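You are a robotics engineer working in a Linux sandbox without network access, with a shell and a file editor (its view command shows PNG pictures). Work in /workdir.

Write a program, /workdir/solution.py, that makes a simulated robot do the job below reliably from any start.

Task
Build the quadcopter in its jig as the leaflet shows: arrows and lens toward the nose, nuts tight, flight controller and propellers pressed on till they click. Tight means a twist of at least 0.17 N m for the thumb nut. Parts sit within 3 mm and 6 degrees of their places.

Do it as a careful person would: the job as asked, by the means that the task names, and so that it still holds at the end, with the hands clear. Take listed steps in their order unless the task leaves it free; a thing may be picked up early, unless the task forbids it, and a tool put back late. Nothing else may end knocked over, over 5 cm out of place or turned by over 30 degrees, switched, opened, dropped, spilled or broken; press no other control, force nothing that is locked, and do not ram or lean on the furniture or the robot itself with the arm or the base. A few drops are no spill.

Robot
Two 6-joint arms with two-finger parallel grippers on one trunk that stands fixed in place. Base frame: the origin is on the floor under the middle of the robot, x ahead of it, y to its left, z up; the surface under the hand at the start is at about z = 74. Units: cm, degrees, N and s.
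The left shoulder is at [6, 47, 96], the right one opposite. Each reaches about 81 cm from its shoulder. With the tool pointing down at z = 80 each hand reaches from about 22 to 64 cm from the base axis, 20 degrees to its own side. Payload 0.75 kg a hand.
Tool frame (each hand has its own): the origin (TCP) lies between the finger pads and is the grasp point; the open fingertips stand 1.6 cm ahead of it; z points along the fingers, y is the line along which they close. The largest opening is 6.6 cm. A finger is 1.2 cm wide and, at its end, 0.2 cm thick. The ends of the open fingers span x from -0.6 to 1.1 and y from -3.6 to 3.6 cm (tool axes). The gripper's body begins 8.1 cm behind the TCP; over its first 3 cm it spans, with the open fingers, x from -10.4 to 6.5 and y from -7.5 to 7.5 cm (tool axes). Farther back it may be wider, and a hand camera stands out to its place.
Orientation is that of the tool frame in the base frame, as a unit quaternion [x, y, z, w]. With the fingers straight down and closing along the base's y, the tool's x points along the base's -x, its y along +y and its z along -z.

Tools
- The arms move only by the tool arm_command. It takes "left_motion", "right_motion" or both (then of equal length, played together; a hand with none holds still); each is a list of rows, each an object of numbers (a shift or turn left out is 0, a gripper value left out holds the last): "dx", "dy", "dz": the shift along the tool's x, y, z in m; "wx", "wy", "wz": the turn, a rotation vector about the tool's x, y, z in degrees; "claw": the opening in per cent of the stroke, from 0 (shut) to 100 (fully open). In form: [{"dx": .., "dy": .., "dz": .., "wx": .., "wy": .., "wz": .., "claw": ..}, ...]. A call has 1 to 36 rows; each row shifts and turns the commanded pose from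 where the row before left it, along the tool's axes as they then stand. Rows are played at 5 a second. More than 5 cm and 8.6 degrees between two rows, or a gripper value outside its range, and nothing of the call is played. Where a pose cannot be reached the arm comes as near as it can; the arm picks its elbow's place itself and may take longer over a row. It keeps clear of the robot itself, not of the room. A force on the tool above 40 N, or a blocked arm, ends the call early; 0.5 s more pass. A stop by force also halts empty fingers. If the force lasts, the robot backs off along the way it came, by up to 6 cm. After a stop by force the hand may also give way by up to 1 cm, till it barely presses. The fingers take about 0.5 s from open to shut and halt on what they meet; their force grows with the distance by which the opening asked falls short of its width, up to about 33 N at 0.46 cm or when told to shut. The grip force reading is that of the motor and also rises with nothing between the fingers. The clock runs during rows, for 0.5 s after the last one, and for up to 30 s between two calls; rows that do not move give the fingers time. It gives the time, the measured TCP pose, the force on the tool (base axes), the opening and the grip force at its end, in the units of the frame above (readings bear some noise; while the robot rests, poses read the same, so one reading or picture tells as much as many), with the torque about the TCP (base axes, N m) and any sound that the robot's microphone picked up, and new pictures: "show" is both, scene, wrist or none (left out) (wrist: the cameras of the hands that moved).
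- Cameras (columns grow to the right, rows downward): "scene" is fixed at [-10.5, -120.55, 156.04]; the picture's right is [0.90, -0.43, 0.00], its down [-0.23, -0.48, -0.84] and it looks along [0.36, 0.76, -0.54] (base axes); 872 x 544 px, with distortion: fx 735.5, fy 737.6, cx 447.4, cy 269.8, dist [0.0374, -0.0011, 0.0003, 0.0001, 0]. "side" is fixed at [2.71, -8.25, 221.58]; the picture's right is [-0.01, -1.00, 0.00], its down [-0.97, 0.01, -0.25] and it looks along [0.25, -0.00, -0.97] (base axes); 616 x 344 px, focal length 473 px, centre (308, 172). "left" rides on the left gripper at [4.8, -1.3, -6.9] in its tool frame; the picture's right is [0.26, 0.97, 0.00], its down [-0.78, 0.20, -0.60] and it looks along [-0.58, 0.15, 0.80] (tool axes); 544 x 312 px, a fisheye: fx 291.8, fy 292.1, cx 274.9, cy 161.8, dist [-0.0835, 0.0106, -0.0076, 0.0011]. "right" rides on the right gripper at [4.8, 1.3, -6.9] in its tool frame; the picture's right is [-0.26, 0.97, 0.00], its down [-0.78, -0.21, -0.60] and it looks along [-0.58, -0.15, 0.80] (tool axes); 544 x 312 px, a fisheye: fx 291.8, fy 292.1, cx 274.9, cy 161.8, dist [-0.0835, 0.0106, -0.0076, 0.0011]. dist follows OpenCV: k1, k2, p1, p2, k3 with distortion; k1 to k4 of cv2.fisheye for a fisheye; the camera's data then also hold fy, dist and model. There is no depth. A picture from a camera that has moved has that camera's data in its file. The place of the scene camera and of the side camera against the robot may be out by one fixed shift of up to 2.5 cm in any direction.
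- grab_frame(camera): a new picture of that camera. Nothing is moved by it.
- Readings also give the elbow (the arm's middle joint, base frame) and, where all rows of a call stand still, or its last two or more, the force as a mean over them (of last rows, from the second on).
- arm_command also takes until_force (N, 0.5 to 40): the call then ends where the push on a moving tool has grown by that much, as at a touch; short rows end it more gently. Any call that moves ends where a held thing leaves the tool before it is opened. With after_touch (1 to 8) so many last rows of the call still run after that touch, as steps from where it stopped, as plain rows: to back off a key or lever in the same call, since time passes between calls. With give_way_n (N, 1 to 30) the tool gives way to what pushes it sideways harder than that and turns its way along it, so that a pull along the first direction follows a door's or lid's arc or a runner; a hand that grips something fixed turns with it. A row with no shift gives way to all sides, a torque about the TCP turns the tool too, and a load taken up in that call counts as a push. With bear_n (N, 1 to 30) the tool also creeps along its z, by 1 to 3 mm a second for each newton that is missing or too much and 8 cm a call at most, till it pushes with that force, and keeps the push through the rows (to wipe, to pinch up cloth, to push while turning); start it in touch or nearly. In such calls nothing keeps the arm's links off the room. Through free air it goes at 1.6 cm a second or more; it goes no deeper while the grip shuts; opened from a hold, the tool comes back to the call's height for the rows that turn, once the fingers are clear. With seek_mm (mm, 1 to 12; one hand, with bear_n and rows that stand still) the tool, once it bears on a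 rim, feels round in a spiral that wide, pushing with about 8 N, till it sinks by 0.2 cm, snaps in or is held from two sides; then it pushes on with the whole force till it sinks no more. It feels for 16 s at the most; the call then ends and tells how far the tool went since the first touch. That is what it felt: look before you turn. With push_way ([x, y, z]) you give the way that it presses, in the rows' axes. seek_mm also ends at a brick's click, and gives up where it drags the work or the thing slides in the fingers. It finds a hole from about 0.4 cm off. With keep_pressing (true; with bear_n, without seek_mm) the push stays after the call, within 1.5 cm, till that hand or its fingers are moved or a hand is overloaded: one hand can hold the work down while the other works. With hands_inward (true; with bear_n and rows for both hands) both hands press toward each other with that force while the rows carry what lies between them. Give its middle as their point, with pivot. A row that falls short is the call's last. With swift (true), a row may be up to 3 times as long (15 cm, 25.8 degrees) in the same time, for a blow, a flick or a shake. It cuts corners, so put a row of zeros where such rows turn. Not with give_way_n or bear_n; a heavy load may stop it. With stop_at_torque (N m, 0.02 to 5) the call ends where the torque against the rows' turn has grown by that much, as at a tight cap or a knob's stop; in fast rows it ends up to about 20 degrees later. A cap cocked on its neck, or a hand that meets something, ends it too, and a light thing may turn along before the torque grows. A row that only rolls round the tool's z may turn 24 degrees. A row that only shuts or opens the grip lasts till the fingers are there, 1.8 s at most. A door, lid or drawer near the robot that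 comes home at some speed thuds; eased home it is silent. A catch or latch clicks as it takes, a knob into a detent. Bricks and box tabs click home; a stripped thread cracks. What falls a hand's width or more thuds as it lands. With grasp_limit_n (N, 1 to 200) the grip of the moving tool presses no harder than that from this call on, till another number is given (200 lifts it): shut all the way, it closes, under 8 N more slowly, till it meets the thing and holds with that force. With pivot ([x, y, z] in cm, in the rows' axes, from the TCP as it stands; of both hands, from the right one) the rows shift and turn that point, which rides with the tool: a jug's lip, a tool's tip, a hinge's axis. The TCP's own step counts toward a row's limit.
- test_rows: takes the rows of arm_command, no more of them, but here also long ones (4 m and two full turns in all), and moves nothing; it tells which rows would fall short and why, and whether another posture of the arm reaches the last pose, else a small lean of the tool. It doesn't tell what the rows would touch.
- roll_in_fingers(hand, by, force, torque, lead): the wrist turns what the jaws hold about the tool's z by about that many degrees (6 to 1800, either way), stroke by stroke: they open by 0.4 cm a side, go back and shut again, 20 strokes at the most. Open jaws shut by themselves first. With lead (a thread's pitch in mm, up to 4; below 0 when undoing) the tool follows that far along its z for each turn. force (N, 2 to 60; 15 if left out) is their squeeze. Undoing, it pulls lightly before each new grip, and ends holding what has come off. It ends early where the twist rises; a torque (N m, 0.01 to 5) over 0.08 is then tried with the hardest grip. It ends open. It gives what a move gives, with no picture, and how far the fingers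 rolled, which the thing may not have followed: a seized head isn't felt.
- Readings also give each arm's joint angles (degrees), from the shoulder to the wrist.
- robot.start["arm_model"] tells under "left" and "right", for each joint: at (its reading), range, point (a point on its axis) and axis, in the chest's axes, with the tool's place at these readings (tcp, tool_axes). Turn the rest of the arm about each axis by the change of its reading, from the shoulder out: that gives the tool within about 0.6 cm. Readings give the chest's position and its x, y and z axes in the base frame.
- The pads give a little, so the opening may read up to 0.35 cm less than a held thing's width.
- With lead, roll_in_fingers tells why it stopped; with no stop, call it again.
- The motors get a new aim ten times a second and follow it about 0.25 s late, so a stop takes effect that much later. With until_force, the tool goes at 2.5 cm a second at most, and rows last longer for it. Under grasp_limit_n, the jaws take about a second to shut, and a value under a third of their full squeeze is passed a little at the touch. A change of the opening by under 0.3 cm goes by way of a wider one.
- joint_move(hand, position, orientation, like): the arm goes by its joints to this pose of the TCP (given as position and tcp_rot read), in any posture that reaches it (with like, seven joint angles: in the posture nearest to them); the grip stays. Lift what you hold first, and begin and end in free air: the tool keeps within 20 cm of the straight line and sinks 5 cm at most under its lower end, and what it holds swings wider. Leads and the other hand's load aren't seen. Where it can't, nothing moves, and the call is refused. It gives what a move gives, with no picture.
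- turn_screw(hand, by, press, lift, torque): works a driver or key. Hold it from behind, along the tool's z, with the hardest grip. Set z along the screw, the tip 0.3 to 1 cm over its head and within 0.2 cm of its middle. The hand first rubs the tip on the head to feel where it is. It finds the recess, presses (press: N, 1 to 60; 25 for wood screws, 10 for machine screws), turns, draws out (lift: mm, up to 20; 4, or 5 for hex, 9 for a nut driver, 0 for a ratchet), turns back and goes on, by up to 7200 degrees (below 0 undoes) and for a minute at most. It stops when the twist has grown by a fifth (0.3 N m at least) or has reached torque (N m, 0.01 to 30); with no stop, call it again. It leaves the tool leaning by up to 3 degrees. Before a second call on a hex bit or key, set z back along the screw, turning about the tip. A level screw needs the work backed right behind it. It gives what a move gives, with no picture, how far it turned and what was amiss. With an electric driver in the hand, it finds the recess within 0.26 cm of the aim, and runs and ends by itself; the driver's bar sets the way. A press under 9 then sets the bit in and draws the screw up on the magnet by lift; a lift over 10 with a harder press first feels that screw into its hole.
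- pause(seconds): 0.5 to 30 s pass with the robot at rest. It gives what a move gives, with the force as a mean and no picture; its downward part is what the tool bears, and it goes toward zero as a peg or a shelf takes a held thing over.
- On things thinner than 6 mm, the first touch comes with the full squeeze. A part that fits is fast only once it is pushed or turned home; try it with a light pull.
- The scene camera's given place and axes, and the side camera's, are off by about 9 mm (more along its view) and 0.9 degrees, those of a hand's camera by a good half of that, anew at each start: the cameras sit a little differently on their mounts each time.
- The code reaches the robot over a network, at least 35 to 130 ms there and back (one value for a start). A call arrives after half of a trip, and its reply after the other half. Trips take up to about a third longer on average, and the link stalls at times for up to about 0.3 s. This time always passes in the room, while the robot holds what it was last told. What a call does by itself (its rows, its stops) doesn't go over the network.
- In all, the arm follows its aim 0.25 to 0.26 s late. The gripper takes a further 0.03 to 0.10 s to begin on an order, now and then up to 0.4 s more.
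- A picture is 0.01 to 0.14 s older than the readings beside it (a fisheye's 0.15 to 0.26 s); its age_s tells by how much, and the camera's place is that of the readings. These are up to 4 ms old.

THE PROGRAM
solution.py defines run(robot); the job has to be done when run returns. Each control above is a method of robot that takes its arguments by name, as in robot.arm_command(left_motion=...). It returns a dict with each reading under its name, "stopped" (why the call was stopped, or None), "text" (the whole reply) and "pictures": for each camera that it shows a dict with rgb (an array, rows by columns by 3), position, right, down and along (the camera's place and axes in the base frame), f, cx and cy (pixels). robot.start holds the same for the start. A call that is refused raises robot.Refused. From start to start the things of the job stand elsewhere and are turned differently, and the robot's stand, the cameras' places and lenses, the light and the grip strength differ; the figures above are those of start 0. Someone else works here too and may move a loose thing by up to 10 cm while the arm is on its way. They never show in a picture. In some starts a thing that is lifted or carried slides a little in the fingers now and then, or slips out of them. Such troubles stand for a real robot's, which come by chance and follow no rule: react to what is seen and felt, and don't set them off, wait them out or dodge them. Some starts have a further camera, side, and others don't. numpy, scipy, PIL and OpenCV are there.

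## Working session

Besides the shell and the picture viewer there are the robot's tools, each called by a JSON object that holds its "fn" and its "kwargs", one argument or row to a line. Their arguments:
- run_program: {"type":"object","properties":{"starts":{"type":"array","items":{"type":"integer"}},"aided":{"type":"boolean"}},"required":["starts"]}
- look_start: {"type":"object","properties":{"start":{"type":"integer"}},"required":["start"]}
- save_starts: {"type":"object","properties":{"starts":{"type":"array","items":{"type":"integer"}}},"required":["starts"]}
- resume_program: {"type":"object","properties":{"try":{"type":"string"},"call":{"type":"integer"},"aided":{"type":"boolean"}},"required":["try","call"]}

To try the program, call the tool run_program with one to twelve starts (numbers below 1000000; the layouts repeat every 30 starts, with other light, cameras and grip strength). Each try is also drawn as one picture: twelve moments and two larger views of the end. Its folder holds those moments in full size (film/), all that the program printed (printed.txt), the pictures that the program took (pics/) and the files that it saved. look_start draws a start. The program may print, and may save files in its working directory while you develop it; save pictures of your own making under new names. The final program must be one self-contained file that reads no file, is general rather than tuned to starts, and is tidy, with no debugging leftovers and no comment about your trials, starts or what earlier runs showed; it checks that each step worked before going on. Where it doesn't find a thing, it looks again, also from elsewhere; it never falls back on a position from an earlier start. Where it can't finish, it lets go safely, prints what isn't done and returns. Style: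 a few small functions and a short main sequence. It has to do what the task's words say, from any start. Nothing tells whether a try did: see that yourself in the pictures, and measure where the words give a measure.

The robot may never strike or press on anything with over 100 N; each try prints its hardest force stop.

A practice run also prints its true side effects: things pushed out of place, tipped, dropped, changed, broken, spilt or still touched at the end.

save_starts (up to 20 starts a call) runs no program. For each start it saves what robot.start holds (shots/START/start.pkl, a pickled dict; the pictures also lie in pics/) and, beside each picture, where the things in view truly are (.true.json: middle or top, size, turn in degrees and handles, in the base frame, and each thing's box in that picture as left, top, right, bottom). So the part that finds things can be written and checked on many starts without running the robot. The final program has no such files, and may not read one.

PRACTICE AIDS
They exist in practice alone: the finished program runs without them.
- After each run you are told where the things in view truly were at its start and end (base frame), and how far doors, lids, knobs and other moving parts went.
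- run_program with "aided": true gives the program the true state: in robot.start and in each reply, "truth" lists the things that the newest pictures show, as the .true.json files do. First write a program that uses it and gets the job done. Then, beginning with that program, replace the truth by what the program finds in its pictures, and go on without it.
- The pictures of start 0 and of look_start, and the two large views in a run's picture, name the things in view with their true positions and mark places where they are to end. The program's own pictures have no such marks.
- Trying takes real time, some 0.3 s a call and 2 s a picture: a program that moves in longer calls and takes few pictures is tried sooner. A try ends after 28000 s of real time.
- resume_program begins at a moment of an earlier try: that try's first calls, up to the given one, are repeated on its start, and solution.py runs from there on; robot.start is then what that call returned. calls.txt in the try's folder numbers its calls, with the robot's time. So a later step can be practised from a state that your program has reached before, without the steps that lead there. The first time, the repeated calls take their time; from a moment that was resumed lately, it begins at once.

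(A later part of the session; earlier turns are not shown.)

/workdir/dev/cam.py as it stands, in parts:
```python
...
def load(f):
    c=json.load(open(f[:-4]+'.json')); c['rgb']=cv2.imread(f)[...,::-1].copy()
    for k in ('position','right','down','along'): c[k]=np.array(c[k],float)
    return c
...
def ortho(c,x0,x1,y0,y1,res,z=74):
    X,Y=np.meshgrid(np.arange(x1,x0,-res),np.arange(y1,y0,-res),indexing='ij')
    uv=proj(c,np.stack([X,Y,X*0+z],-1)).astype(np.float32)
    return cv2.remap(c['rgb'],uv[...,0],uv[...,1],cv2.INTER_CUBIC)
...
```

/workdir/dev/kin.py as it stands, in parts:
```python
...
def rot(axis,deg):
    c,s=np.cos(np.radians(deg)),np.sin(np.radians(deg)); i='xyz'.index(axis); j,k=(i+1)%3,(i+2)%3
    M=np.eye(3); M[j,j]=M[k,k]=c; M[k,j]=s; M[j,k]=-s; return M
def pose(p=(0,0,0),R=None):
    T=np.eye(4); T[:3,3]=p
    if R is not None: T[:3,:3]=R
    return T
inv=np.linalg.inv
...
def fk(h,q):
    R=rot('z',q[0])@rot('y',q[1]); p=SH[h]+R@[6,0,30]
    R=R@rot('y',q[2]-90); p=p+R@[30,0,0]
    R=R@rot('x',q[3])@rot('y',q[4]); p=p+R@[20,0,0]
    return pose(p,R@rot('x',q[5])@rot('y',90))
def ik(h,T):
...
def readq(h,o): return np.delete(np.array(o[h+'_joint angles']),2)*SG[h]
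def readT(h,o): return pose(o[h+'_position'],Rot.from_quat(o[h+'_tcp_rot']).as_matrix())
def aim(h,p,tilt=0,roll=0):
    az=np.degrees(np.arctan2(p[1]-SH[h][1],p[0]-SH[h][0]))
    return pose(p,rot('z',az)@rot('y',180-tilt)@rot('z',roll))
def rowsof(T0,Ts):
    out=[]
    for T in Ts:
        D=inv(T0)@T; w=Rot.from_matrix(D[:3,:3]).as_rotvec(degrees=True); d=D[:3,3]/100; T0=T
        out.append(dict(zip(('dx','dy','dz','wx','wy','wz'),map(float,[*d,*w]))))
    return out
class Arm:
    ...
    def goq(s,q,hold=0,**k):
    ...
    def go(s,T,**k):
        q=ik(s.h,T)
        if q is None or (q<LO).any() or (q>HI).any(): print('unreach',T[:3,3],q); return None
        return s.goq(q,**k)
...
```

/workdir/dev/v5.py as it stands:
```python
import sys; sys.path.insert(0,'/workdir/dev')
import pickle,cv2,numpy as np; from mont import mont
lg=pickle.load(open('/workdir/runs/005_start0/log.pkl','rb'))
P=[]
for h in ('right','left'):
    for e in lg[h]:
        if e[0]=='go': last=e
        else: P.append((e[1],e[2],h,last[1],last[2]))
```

View /tmp/a.png

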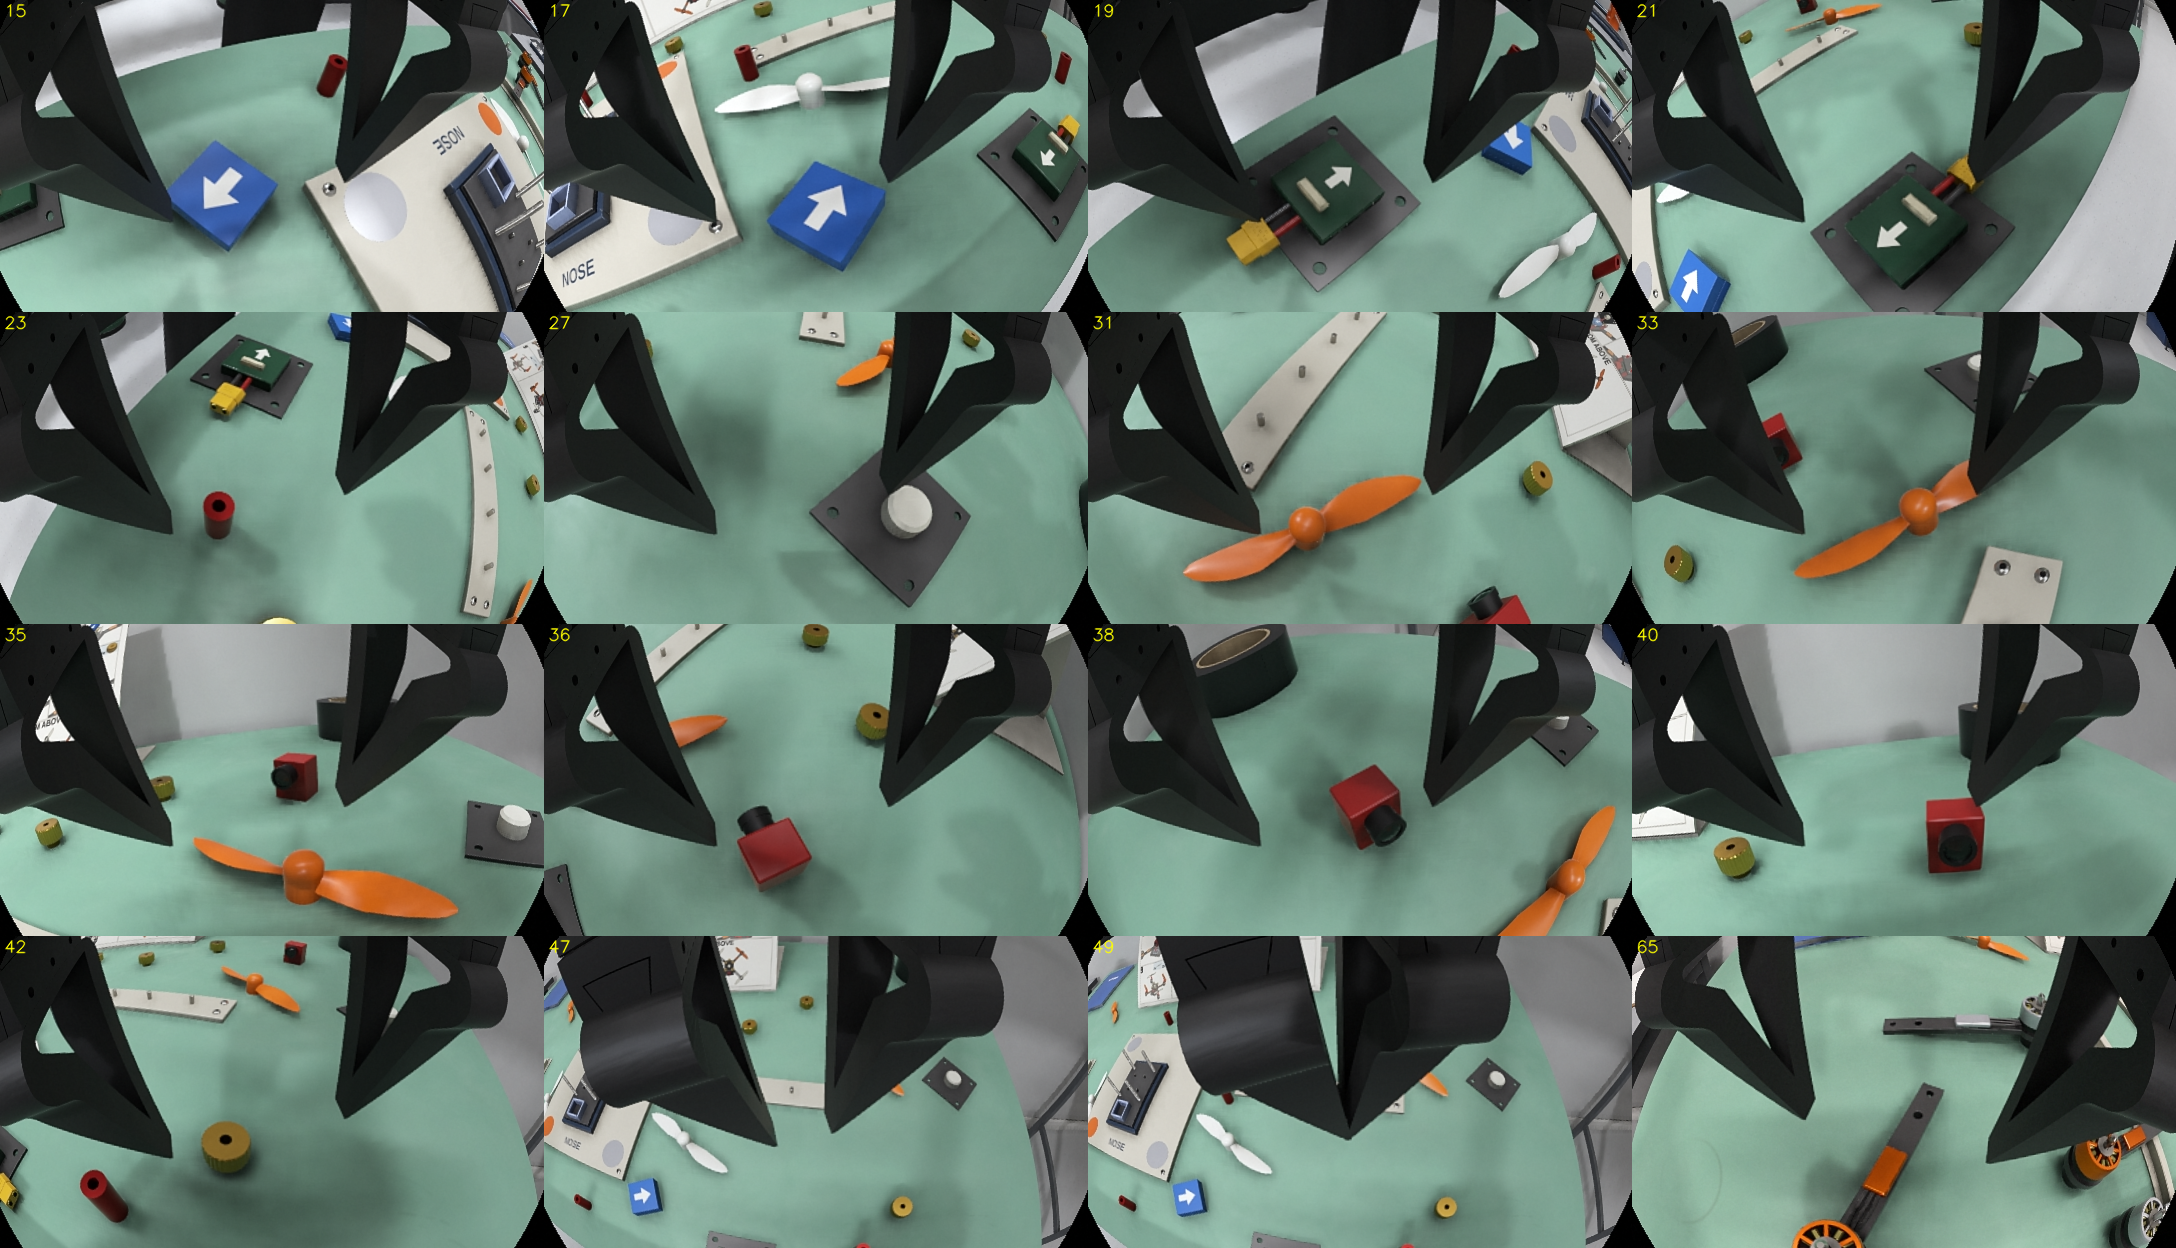

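```bash
cd /workdir; python3 - <<EOF
import sys; sys.path.insert(0,'dev')
from v5 import *
from kin import *
np.set_printoptions(suppress=True,linewidth=200)
for h in ('right','left'):
  k=0
  for e in lg[h][:112 if h=='right' else 99]:
    if e[0]=='go':
        k+=1
        if h=='right' and 8<k<50 and k%3: continue
        T=fk(h,e[1]); M=readT(h,e[2]); D=M@inv(T)
        print(k,e[1].round(0),(e[1]-readq(h,e[2])).round(1),(M[:3,3]-T[:3,3]).round(2),Rot.from_matrix(D[:3,:3]).as_rotvec(degrees=True).round(1),e[2]['stopped'] or '')
EOF
```

```text
1 [ 43.  40.  50.  -0.  90. -60.] [ 0.  -0.6  0.4  0.5 -0.2 -0.5] [ 0.21 -0.14 -0.28] [-0.5 -0.1 -0.6] 
2 [43. 40. 50. -0. 90. -0.] [ 0.  -0.6  0.6  0.5 -0.3  0.2] [ 0.21 -0.12 -0.23] [-0.6 -0.1  0.1] 
3 [43. 40. 50.  0. 90. 60.] [ 0.  -0.6  0.8  0.5 -0.6  0.3] [ 0.19 -0.13 -0.11] [-0.7 -0.1  0.1] 
4 [ 43.  40.  50.   0.  90. 120.] [ 0.  -0.6  0.5  0.5 -0.2  0.5] [ 0.2  -0.11 -0.27] [-0.6 -0.1  0.3] 
5 [ 43.  43.  62.   0.  75. 150.] [ 0.  -0.2  0.6  0.6 -0.2  0.1] [ 0.33 -0.08  0.18] [-0.3 -0.6  0.1] 
6 [43. 43. 62.  0. 75. 90.] [ 0.  -0.4  0.4  0.5 -0.1 -0.2] [ 0.23 -0.1  -0.01] [-0.4 -0.3 -0.3] 
7 [43. 43. 62.  0. 75. 30.] [ 0.  -0.5  0.6  0.5 -0.5 -0.4] [ 0.19 -0.15 -0.09] [-0.5 -0.3 -0.4] 
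8 [ 43.  43.  62.  -0.  75. -30.] [ 0.  -0.6  0.8  0.5 -1.1 -0.4] [ 0.1  -0.21 -0.03] [-0.8  0.1 -0.3] 
9 [ 43.  43.  62.  -0.  75. -90.] [ 0.  -0.6  0.6  0.6 -0.3 -0.4] [ 0.22 -0.15 -0.15] [-0.5 -0.2 -0.4] 
12 [43. 30. 93. -0. 33.  0.] [ 0.1 -1.3  0.5  0.6 -0.3  0.6] [ 0.09 -0.22 -0.96] [-1.3  0.3  0.7] 
15 [ 45.  36.  80.  -0.  65. -40.] [ 0.4 -0.4  0.3  0.5 -0.1 -0.2] [ 0.37 -0.29 -0.09] [-0.3 -0.3 -0.4] 
18 [  41.   19.  127.   -0.   24. -120.] [ 0.2 -0.   1.1  1.3 -0.1 -1.1] [0.75 0.21 0.41] [ 0.2 -1.  -0.3] 
21 [ 41.  19. 127.   0.  24. 150.] [ 0.3 -0.   0.5  1.  -0.1  0. ] [ 0.4  -0.06  0.17] [-0.2 -0.6  0.5] 
24 [  26.    5.  150.   -0.   15. -120.] [0.4 0.1 0.7 0.2 0.2 0.3] [0.63 0.08 0.3 ] [ 0.3 -1.   0. ] 
27 [ 26.   5. 150.   0.  15. 150.] [ 0.4 -0.3  0.6  0.1  0.5  1.3] [0.55 0.07 0.13] [ 0.1 -0.8  1. ] 
30 [   1.    5.  148.   -0.   17. -120.] [-0.3 -0.3  1.1 -1.1  0.2  1.6] [0.85 0.25 0.27] [ 0.3 -1.1  0.9] 
33 [  1.   5. 148.   0.  17. 150.] [-0.2 -0.4  0.9 -1.7  0.2  2.4] [0.63 0.25 0.16] [ 0.3 -0.8  1. ] 
36 [ -19.   29.  108.   -0.   33. -120.] [-0.9 -0.4  1.4 -0.8 -0.4  0.4] [0.93 0.6  0.33] [ 0.3 -0.7  0.7] 
39 [-19.  29. 108.   0.  33. 150.] [-0.9 -0.7  1.2 -1.1 -0.3  1.5] [0.77 0.64 0.02] [ 0.5 -0.3  1.4] 
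42 [   0.   35.   95.   -0.   40. -120.] [-0.8 -0.1  1.2 -0.3 -0.2  0.7] [0.64 0.79 0.5 ] [ 0.1 -0.9  1.2] 
45 [  0.  35.  95.   0.  40. 150.] [-0.7 -0.4  0.9 -0.6 -0.5  2. ] [0.26 0.77 0.09] [0.2 0.  2.3] 
48 [-1. 46. 58.  0. 67. -0.] [-1.2 -0.3  0.4  0.  -0.2  0.9] [ 0.01  1.25 -0.01] [-0.1  0.1  1.9] 
50 [ -1.  51.  61.  -0.  58. -30.] [-1.  -0.8  1.4 -0.3 -1.   1.3] [ 0.19  1.04 -0.04] [0.1 0.3 2. ] 
51 [-1. 51. 61.  0. 58. 60.] [-0.9 -0.9  1.5 -0.2 -0.8  1.4] [ 0.25  1.01 -0.02] [-0.1  0.2  2.1] 
52 [ -1.  51.  61.   0.  58. 150.] [-0.9 -0.9  1.6 -0.2 -0.9  1.2] [ 0.23  0.97 -0.04] [0.  0.3 1.9] 
53 [-1. 39. 90.  0. 16. -0.] [-0.8 -2.   1.8 -2.9 -1.1  3.7] [ 0.21  1.13 -1.07] [0.2 1.2 2.1] 
54 [-1. 46. 58.  0. 67. -0.] [-0.8 -0.5  0.7 -0.2 -0.3  1.5] [ 0.12  0.89 -0.11] [-0.   0.1  2.2] 
55 [-10.  -3. 137.   0.  37.  -0.] [-0.1 -1.5  1.1 -0.7  0.5  2.7] [ 0.68  0.1  -0.24] [-0.  -0.2  2.2] 
56 [ -10.    9.  140.   -0.   20. -120.] [ 0.  -0.3  1.4 -1.6 -0.   3.1] [0.97 0.   0.35] [ 0.1 -1.1  1.6] 
57 [-10.   9. 140.  -0.  20. -30.] [ 0.  -0.6  1.1 -2.1  0.3  4.5] [0.77 0.11 0.1 ] [ 0.  -0.9  2.5] 
58 [-10.   9. 140.   0.  20.  60.] [ 0.  -0.7  1.  -1.7 -0.   4. ] [0.61 0.07 0.06] [ 0.  -0.4  2.5] 
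59 [-10.   9. 140.   0.  20. 150.] [ 0.  -0.7  1.  -1.8 -0.   4. ] [0.58 0.08 0.05] [ 0.2 -0.3  2.3] 
60 [-10.  -3. 137.   0.  37.  -0.] [ 0.1 -1.6  0.4 -1.   0.3  2.8] [ 0.11  0.15 -0.57] [0.4 0.8 1.9] 
61 [ 14.  -7. 120.  -0.  67.  -0.] [ 0.2 -0.1 -1.2  0.4  0.8  2.2] [-0.36 -0.33 -0.61] [-0.4  0.4  2.2] 
62 [ 14.  -7. 120.  -0.  67.  -0.] [ 0.2 -0.  -1.2  0.4  0.6  2.2] [-0.41 -0.3  -0.57] [-0.5  0.4  2.1] 
63 [ 14.  -7. 120.  -0.  67.  -0.] [ 0.2 -0.  -1.   0.5  0.5  2.1] [-0.31 -0.32 -0.46] [-0.5  0.4  2.1] 
64 [ 14.  -7. 120.  -0.  67.  -0.] [ 0.2 -0.  -0.9  0.5  0.5  2.1] [-0.27 -0.32 -0.42] [-0.6  0.3  2.1] 
1 [-16. -19. 122.  -0.  78.  -0.] [-0.2 -0.7  0.3  0.8  0.3 -0.2] [ 0.19 -0.28 -0.11] [-0.8  0.2  0. ] 
2 [-21.   7. 118.  -0.  55.  -0.] [-0.7  0.4 -0.3  1.1 -0.4 -0.8] [-0.24  0.19  0.13] [-0.7  0.5  0.6] 
3 [ -21.   16.  121.   -0.   42. -120.] [-0.   0.2  0.6  1.3  0.  -1.4] [ 0.33 -0.43  0.39] [-1.  -0.5 -0.3] 
4 [-21.  16. 121.  -0.  42. -60.] [-0.   0.1  0.3  1.2  0.2 -0.5] [ 0.17 -0.35  0.23] [-1.  -0.2  0.5] 
5 [-21.  16. 121.  -0.  42.   0.] [-0.   0.   0.2  1.4  0.2 -0.8] [ 0.1  -0.34  0.17] [-1.1 -0.2  0.3] 
6 [-21.  16. 121.   0.  42.  60.] [-0.   0.   0.1  1.4  0.1 -1. ] [ 0.   -0.34  0.12] [-1.   0.1  0.2] 
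7 [-21.  16. 121.   0.  42. 120.] [-0.1  0.   0.   1.2  0.3 -0.7] [ 0.06 -0.29  0.1 ] [-0.9 -0.1  0.3] 
8 [-21.   7. 118.  -0.  55.  -0.] [-0.1 -0.8 -0.5  1.1  0.3 -1. ] [-0.42 -0.13 -0.63] [-0.5  1.1 -0.3] 
9 [-24.  27.  86.  -0.  67.  -0.] [-0.1  0.5 -0.9  0.7  0.5 -0.1] [-0.35 -0.08  0.02] [-0.6  0.   0.2] 
10 [ -24.   34.   90.   -0.   57. -120.] [ 0.   0.1  0.6  0.8  0.1 -0.5] [ 0.23 -0.37  0.38] [-1.  -0.4  0.1] 
11 [-24.  34.  90.  -0.  57. -60.] [-0.1 -0.   0.4  1.1 -0.1 -0.4] [ 0.04 -0.36  0.18] [-0.9  0.1  0.4] 
12 [-24.  34.  90.  -0.  57.  -0.] [-0.1 -0.   0.3  1.1 -0.2 -0.4] [ 0.   -0.33  0.15] [-0.9  0.2  0.2] 
13 [-24.  34.  90.   0.  57.  60.] [-0.1 -0.1  0.2  1.  -0.3 -0.5] [-0.14 -0.27  0.1 ] [-0.7  0.4  0.1] 
14 [-24.  34.  90.   0.  57. 120.] [-0.1 -0.1  0.2  0.9  0.  -0.4] [-0.02 -0.26  0.08] [-0.8  0.2  0.3] 
15 [-24.  21. 120.  -0.   4.   0.] [ 0.  -0.9  0.4  7.3 -0.  -6.9] [-0.06 -0.18 -0.51] [-0.3  0.7  0. ] 
16 [-24.  27.  86.  -0.  67.  -0.] [ 0.   0.1  0.1  0.7 -0.1 -0.3] [-0.16 -0.24  0.11] [-0.6  0.3  0. ] 
17 [-47.  16. 105.  -0.  59.   0.] [-0.3 -0.6  0.5  0.4 -0.4 -0.5] [ 0.15  0.04 -0.09] [-0.1  0.4  0.1] 
18 [ -47.   22.  109.   -0.   49. -120.] [-0.   0.7  0.4  0.5 -0.1 -0.3] [ 0.2  -0.28  0.71] [-0.9 -0.5  0.1] 
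19 [-47.  22. 109.  -0.  49. -60.] [-0.   0.3  0.3  0.5 -0.2 -0.1] [ 0.1  -0.16  0.38] [-0.6 -0.1  0.4] 
20 [-47.  22. 109.  -0.  49.   0.] [-0.1  0.3  0.3  0.5 -0.2 -0.6] [ 0.09 -0.18  0.37] [-0.6  0.  -0.1] 
21 [-47.  22. 109.   0.  49.  60.] [-0.1  0.3  0.3  0.5 -0.1 -0.1] [ 0.12 -0.18  0.35] [-0.6  0.   0.4] 
22 [-47.  22. 109.   0.  49. 120.] [-0.1  0.2  0.3  0.3 -0.2 -0.2] [ 0.12 -0.12  0.35] [-0.5 -0.1  0.1] 
23 [-47.  16. 105.  -0.  59.   0.] [-0.1 -0.6 -0.4  0.2 -0.1 -0.4] [-0.22  0.26 -0.51] [ 0.6  0.7 -0.1] 
24 [-55.  45.  63.  -0.  32. -30.] [-0.3  0.4 -0.4  0.6 -0.4 -1.1] [0.04 0.37 0.15] [ 0.4  0.1 -0.4] 
25 [-55.  45.  63.   0.  32.   0.] [-0.3 -0.2  0.8  0.4 -1.2 -0.2] [0.21 0.16 0.19] [0.3 0.6 0.3] 
26 [-55.  45.  63.   0.  32.  30.] [-0.3 -0.2  0.8  0.  -0.9  0.3] [0.29 0.14 0.25] [0.  0.3 0.5] 
27 [-16. -19. 122.  -0.  78.  -0.] [-0.3  0.2  0.5  1.  -0.3 -1.2] [ 0.03 -0.27  0.41] [-1.1 -0.3 -0.6] 
```

```bash
cd /workdir; cat > /tmp/h.py <<'EOF'
import sys; sys.path.insert(0,'dev')
from v5 import *
from kin import *
np.set_printoptions(suppress=True,linewidth=200)
st=pickle.load(open('shots/0/start.pkl','rb'))
for hyp in ('cmd','measaxes','measaxes_rot','rebase','rebase_rot'):
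 for h in ('right','left'):
  M=readT(h,st); C=M.copy(); T0=fk(h,ik(h,M)); E=[]
  for e in lg[h]:
    if e[0]!='go': continue
    T=fk(h,e[1]); D=inv(T0)@T; T0=T
    if hyp=='cmd': C=C@D
    elif hyp=='measaxes': C=pose(C[:3,3]+M[:3,:3]@D[:3,3],C[:3,:3]@D[:3,:3])
    elif hyp=='measaxes_rot': C=pose(C[:3,3]+M[:3,:3]@D[:3,3],M[:3,:3]@D[:3,:3]@M[:3,:3].T@C[:3,:3])
    elif hyp=='rebase': C=M@D
    elif hyp=='rebase_rot': C=pose(C[:3,3],M[:3,:3])@D
    M=readT(h,e[2]); E.append(np.r_[M[:3,3]-C[:3,3],Rot.from_matrix(M[:3,:3]@C[:3,:3].T).as_rotvec(degrees=True)])
  E=np.array(E); print(hyp,h,E.mean(0).round(2),E.std(0).round(2))
EOF
python3 /tmp/h.py
```

```text
cmd right [-0.12  0.09 -0.26 -0.45 -0.18  1.52] [0.62 0.38 0.41 0.55 0.49 0.89]
cmd left [ 0.03 -0.16  0.13 -0.59  0.13  0.13] [0.18 0.21 0.29 0.45 0.38 0.29]
measaxes right [ 0.34  0.52 -0.92 -0.45 -0.18  1.52] [0.3  0.33 0.45 0.55 0.49 0.89]
measaxes left [ 0.16  0.06  0.18 -0.59  0.13  0.13] [0.2  0.2  0.33 0.45 0.38 0.29]
measaxes_rot right [ 0.34  0.52 -0.92 -3.59  3.55  1.58] [0.3  0.33 0.45 4.32 3.71 1.06]
measaxes_rot left [ 0.16  0.06  0.18  0.36  1.64 -0.14] [0.2  0.2  0.33 2.23 2.26 0.79]
rebase right [ 0.    0.01 -0.01 -0.   -0.    0.02] [0.24 0.2  0.43 0.4  0.56 0.41]
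rebase left [ 0.02  0.    0.02 -0.04 -0.01 -0.02] [0.25 0.22 0.43 0.43 0.53 0.44]
rebase_rot right [ 0.34  0.52 -0.92 -0.   -0.    0.02] [0.3  0.33 0.45 0.4  0.56 0.41]
rebase_rot left [ 0.16  0.06  0.18 -0.04 -0.01 -0.02] [0.2  0.2  0.33 0.43 0.53 0.44]
```

```bash
cd /workdir; sed '/^if __name__/,$d' dev/kin.py > solution.py; cat >> solution.py <<'EOF'
def run(robot):
    np.set_printoptions(suppress=True,linewidth=200)
    h='right'; A=Arm(robot,h)
    def jm(T):
        o=robot.joint_move(hand=h,position=list(T[:3,3]),orientation=list(Rot.from_matrix(T[:3,:3]).as_quat())); A.q=ik(h,T); show('jm',o)
    def show(tag,o):
        print(tag,o['t'],(A.q-readq(h,o)).round(1),(np.array(o[h+'_position'])-fk(h,A.q)[:3,3]).round(2),o[h+'_contact_force'],o['stopped'] or '')
    T=aim(h,[45,-14,90],5); jm(T); q0=A.q.copy()
    for i in range(2): show('hold',A.goq(q0,hold=10))
    for j in (0,1,2):
        for d in (3,0,-3,0,3,0,-3,0):
            q=q0.copy(); q[j]+=d; show(f'j{j} {d}',A.goq(q))
        jm(T)
    for d in (3,0,-3,0,3,0,-3,0):
        q=q0.copy(); q[3:]+=d; show(f'wrist {d}',A.goq(q))
    def dither(tag):
        qs=[]
        for a in (1.2,-1,.85,-.7,.6,-.5,.4,-.3,.2,-.1): qs+=[A.q+a*np.array([.7,1,1,.7,.7,.7])]*2
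        qs+=[A.q]
        show('dither '+tag,robot.arm_command(right_motion=rowsof(fk(h,A.q),[fk(h,q) for q in qs])))
    jm(T); dither('0'); dither('0')
    T2=aim(h,[30,-45,90],5)
    for i in range(3):
        A.go(T2); A.go(T); dither('outback')
    jm(T); dither('0')
    for i in range(3):
        A.go(T@pose(R=rot('z',120))); A.go(T); dither('roll')
    jm(T); dither('0')
    for i in range(2):
        A.go(T@pose(R=rot('z',150)));A.go(T@pose(R=rot('z',-150))); A.go(T); dither('roll long')
EOF
```

```text
(no output)
```

{"fn": "run_program", "kwargs": {
  "starts": [0]
}}

```text
start 0: the program ran to its end; ended at 226 s after 79 calls; force stops 0; side effects: none; picture: runs/006_start0/film.png
truly, at the start (base frame, cm): orange motor arm middle [38.1, 34.8, 75.8], turned 149.0 degrees; silver motor arm middle [30.1, 16.3, 76.3], turned 80.0 degrees; orange motor arm middle [36.8, 18.7, 76.3], turned 94.0 degrees; silver motor arm middle [48.6, 27.8, 75.8], turned -101.0 degrees; power board middle [28.4, -36.1, 74.8], turned 180.0 degrees; nose camera middle [64.3, -47.7, 75.4], turned -128.0 degrees; red spacer middle [29.1, -14.6, 75.3], turned 91.0 degrees; red spacer middle [46.9, -24.5, 75.3], turned 97.0 degrees; red spacer middle [61.3, -4.8, 75.3], turned -32.0 degrees; red spacer middle [31.6, -46.4, 75.3], turned 108.0 degrees; top plate middle [47.4, -60.9, 74.7], turned 50.0 degrees; orange propeller middle [65.9, 20.4, 74.9], turned 138.0 degrees; white propeller middle [41.0, -26.8, 74.9], turned -26.0 degrees; orange propeller middle [54.6, -46.6, 74.9], turned 142.0 degrees; white propeller middle [41.7, 4.8, 74.9], turned 90.0 degrees; flight controller middle [33.2, -23.6, 74.6], turned 28.0 degrees
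truly, at the end (base frame, cm): orange motor arm middle [38.1, 34.8, 75.8], turned 149.0 degrees; silver motor arm middle [30.1, 16.3, 76.3], turned 80.0 degrees; orange motor arm middle [36.8, 18.7, 76.3], turned 94.0 degrees; silver motor arm middle [48.6, 27.8, 75.8], turned -101.0 degrees; power board middle [28.4, -36.1, 74.8], turned 180.0 degrees; nose camera middle [64.3, -47.7, 75.4], turned -128.0 degrees; red spacer middle [29.1, -14.6, 75.3], turned 91.0 degrees; red spacer middle [46.9, -24.5, 75.3], turned 97.0 degrees; red spacer middle [61.3, -4.8, 75.3], turned -32.0 degrees; red spacer middle [31.6, -46.4, 75.3], turned 108.0 degrees; top plate middle [47.4, -60.9, 74.7], turned 50.0 degrees; orange propeller middle [65.9, 20.4, 74.9], turned 138.0 degrees; white propeller middle [41.0, -26.8, 74.9], turned -26.0 degrees; orange propeller middle [54.6, -46.6, 74.9], turned 142.0 degrees; white propeller middle [41.7, 4.8, 74.9], turned 90.0 degrees; flight controller middle [33.2, -23.6, 74.6], turned 28.0 degrees
-0.  -0.   0.1] [-0.64 -0.48 -1.47] [-5.5, -4.9, -0.7] 
j2 0 23.8 [-0.1 -0.8 -0.3 -0.1  0.1  0.2] [-0.23 -0.07 -0.78] [3.5, 2.6, 1.0] 
j2 3 24.6 [-0.1 -0.7 -0.5 -0.1  0.4  0.2] [-0.21 -0.09 -0.83] [2.1, 2.2, 1.9] 
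j2 0 25.4 [-0.1 -0.8 -1.  -0.1 -0.   0.2] [-0.53 -0.36 -1.22] [-7.0, -5.4, -0.4] 
j2 -3 26.1 [-0.1 -0.8 -1.6 -0.   0.2  0.2] [-0.61 -0.45 -1.52] [-6.2, -5.0, -1.8] 
j2 0 26.9 [-0.1 -0.8  0.   0.1 -0.1  0.2] [-0.12 -0.07 -0.64] [2.0, 2.0, 1.9] 
jm 27.7 [-0.1 -0.8 -0.1  0.1 -0.2  0.2] [-0.16 -0.12 -0.69] [-1.5, -0.8, 1.8] 
wrist 3 28.5 [-0.1 -0.8 -0.1  0.1 -0.1  0.7] [-0.14 -0.13 -0.71] [-1.2, -1.8, 1.6] 
wrist 0 29.3 [-0.1 -0.8 -0.2 -0.4 -0.1 -0.3] [-0.28 -0.04 -0.77] [2.5, 2.8, 2.4] 
wrist -3 30.1 [-0.1 -0.8 -0.2 -0.2 -0.4 -0.5] [-0.31 -0.17 -0.8 ] [-2.4, -2.6, 0.6] 
wrist 0 30.8 [-0.1 -0.8 -0.2  0.1 -0.1  0.4] [-0.19 -0.17 -0.81] [-4.1, -4.3, 0.4] 
wrist 3 31.6 [-0.1 -0.9 -0.2  0.4 -0.   0.2] [-0.11 -0.26 -0.82] [-1.9, -1.4, 0.2] 
wrist 0 32.4 [-0.1 -0.9 -0.2 -0.1 -0.3 -0.2] [-0.27 -0.14 -0.84] [-1.6, -1.1, 1.0] 
wrist -3 33.1 [-0.1 -0.9 -0.2 -0.4 -0.3 -0.1] [-0.34 -0.12 -0.86] [-1.0, -0.4, 1.8] 
wrist 0 34.0 [-0.1 -0.9 -0.2  0.2 -0.1  0.3] [-0.19 -0.2  -0.85] [-2.2, -1.9, 0.1] 
jm 34.8 [-0.1 -0.9 -0.2  0.2 -0.3  0.2] [-0.24 -0.24 -0.86] [-0.6, -2.2, 0.4] 
dither 0 39.5 [ 0.1 -1.3 -0.4 -0.   0.3  0.1] [-0.13 -0.29 -1.35] [5.9, 4.1, 1.7] 
dither 0 44.3 [-0.2 -1.5 -0.6 -0.   0.1  0.1] [-0.45 -0.25 -1.65] [0.3, 0.0, -1.7] 
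dither outback 57.0 [ 0.  -1.1 -0.6 -0.  -0.  -0.1] [-0.29 -0.31 -1.22] [-4.0, -4.0, 0.0] 
dither outback 69.8 [-0.1 -1.2 -0.7  0.1  0.2  0. ] [-0.35 -0.31 -1.44] [1.2, 0.7, -0.5] 
dither outback 82.5 [-0.1 -1.5 -0.2 -0.  -0.1 -0.1] [-0.3  -0.13 -1.35] [3.4, 3.0, 0.0] 
jm 83.3 [-0.1 -1.4 -0.2 -0.  -0.  -0.1] [-0.3  -0.13 -1.35] [2.7, 2.9, 0.0] 
dither 0 88.1 [ 0.1 -1.3 -0.3 -0.  -0.1  0.3] [-0.2  -0.29 -1.24] [0.5, 0.3, 0.1] 
dither roll 106.0 [ 0.  -1.2 -0.8 -0.   0.1  0.2] [-0.37 -0.35 -1.4 ] [-0.6, -0.6, -1.5] 
dither roll 123.9 [ 0.  -1.6 -0.9 -0.   0.3 -0.1] [-0.43 -0.37 -1.85] [2.8, 1.8, -2.1] 
dither roll 141.8 [ 0.  -1.3 -0.1  0.1 -0.3  0. ] [-0.18 -0.26 -1.18] [1.1, 0.7, 0.4] 
jm 142.6 [ 0.  -1.3 -0.1  0.1 -0.2  0. ] [-0.18 -0.23 -1.18] [2.9, 3.1, 0.3] 
dither 0 147.5 [-0.1 -1.3 -0.4  0.1  0.1  0. ] [-0.27 -0.18 -1.29] [5.8, 4.5, 0.5] 
dither roll long 186.7 [-0.2 -1.1 -0.8  0.1  0.2 -0.2] [-0.42 -0.23 -1.33] [-1.6, -2.3, 1.0] 
dither roll long 225.7 [ 0.  -1.2 -0.5 -0.   0.2 -0.4] [-0.26 -0.23 -1.26] [0.3, -0.4, -0.2]
```

```bash
cd /workdir; d=$(ls -d runs/* | tail -1); head -24 $d/printed.txt
```

```text
jm 1.3 [-0.2 -0.5 -1.  -0.1 -0.4 -0.4] [-0.61 -0.36 -0.95] [-7.5, -5.4, 1.0] 
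hold 4.1 [-0.1 -0.6 -0.9 -0.1 -0.1 -0.3] [-0.53 -0.29 -0.9 ] [-7.0, -4.5, -0.3] 
hold 6.8 [-0.1 -0.6 -0.8 -0.1 -0.1 -0.3] [-0.49 -0.27 -0.88] [-5.7, -3.9, 0.0] 
j0 3 7.6 [ 0.1 -0.8 -0.8 -0.1  0.1 -0.1] [-0.27 -0.42 -1.07] [-6.4, -6.2, 0.1] 
j0 0 8.5 [ 0.2 -1.  -0.3 -0.  -0.4  0.2] [-0.21 -0.43 -1.  ] [-4.7, -3.4, -0.4] 
j0 -3 9.2 [ 0.  -1.  -0.2 -0.1  0.1  0.2] [-0.18 -0.14 -0.98] [3.2, 1.7, 1.6] 
j0 0 10.0 [ 0.1 -1.  -0.3 -0.1 -0.1  0.2] [-0.19 -0.25 -1.02] [-3.0, -1.8, 0.0] 
j0 3 10.8 [-0.1 -1.  -0.3 -0.1 -0.   0.1] [-0.27 -0.19 -1.01] [-1.6, -1.6, -0.3] 
j0 0 11.5 [-0.3 -1.  -0.2 -0.  -0.6  0.1] [-0.52 -0.1  -0.99] [-6.4, -6.6, -0.5] 
j0 -3 12.3 [-0.4 -1.  -0.2  0.1 -0.3 -0.2] [-0.42  0.01 -0.96] [-1.5, -1.9, 0.4] 
j0 0 13.1 [-0.1 -1.1 -0.2 -0.  -0.4 -0.2] [-0.34 -0.22 -1.05] [-8.9, -6.1, -0.1] 
jm 13.8 [-0.1 -1.1 -0.2 -0.  -0.5  0. ] [-0.37 -0.22 -1.06] [-3.4, -1.9, -0.2] 
j1 3 14.6 [-0.1 -0.2 -0.6 -0.   0.4  0. ] [-0.25 -0.14 -0.45] [0.6, 1.4, 2.5] 
j1 0 15.4 [-0.1 -2.1 -0.7 -0.   0.4  0. ] [-0.41 -0.31 -2.15] [5.5, 4.3, -2.2] 
j1 -3 16.1 [-0.1 -2.3 -0.7 -0.1  0.2  0.1] [-0.42 -0.23 -2.34] [2.6, 1.2, -2.3] 
j1 0 16.9 [-0.1 -0.2 -0.7 -0.   0.3  0.1] [-0.25 -0.14 -0.5 ] [-1.4, -1.1, 2.5] 
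j1 3 17.7 [-0.1 -0.3 -0.7 -0.   0.1  0.1] [-0.36 -0.22 -0.53] [-2.2, -2.1, 0.6] 
j1 0 18.4 [-0.1 -2.  -0.7 -0.  -0.2  0.1] [-0.54 -0.42 -2.12] [1.8, 0.7, -3.0] 
j1 -3 19.2 [-0.1 -1.9 -0.6  0.1 -0.1  0.1] [-0.41 -0.31 -1.95] [3.8, 3.7, -2.0] 
j1 0 20.0 [-0.1 -0.3 -0.7  0.2 -0.3  0.1] [-0.36 -0.34 -0.54] [-4.8, -4.9, 0.4] 
jm 20.8 [-0.1 -0.6 -0.6  0.2 -0.2  0.1] [-0.34 -0.3  -0.77] [-5.7, -4.9, 0.7] 
j2 3 21.5 [-0.1 -0.7  0.3 -0.  -0.2  0.1] [-0.04  0.02 -0.44] [1.6, 0.5, 2.4] 
j2 0 22.3 [-0.1 -0.7 -1.5 -0.1  0.2  0.1] [-0.68 -0.47 -1.42] [-4.8, -3.7, -1.8] 
j2 -3 23.1 [-0.1 -0.8 -1.5 -0.  -0.   0.1] [-0.64 -0.48 -1.47] [-5.5, -4.9, -0.7] 
```

```bash
cd /workdir; python3 - <<EOF
import sys; sys.path.insert(0,'dev')
from v5 import *
from cam import *
def grid(im,x1,y1,res,step=2):
    im=im[...,::-1].copy()
    for k in range(0,60,step):
        p=int(k/res); cv2.line(im,(p,0),(p,8),(0,0,255),1); cv2.line(im,(0,p),(8,p),(0,0,255),1)
        cv2.putText(im,str(y1-k),(p,20),0,.4,(0,0,0),1); cv2.putText(im,str(x1-k),(10,p),0,.4,(0,0,0),1)
    return im
a=grid(ortho(P[0][1],30,62,-26,6,.04,74.4),62,6,.04); b=grid(ortho(P[1][1],30,62,-26,6,.04,74.4),62,6,.04)
c=cv2.resize(P[10][1]['rgb'][::-1,::-1,::-1][112:312,60:327],(800,600),interpolation=cv2.INTER_CUBIC)
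d=cv2.resize(P[14][1]['rgb'][::-1,::-1,::-1][70:270,160:427],(800,600),interpolation=cv2.INTER_CUBIC)
cv2.imwrite('/tmp/a.png',np.vstack([np.hstack([a,b]),np.hstack([c,d])]))
EOF
```

```text
(no output)
```

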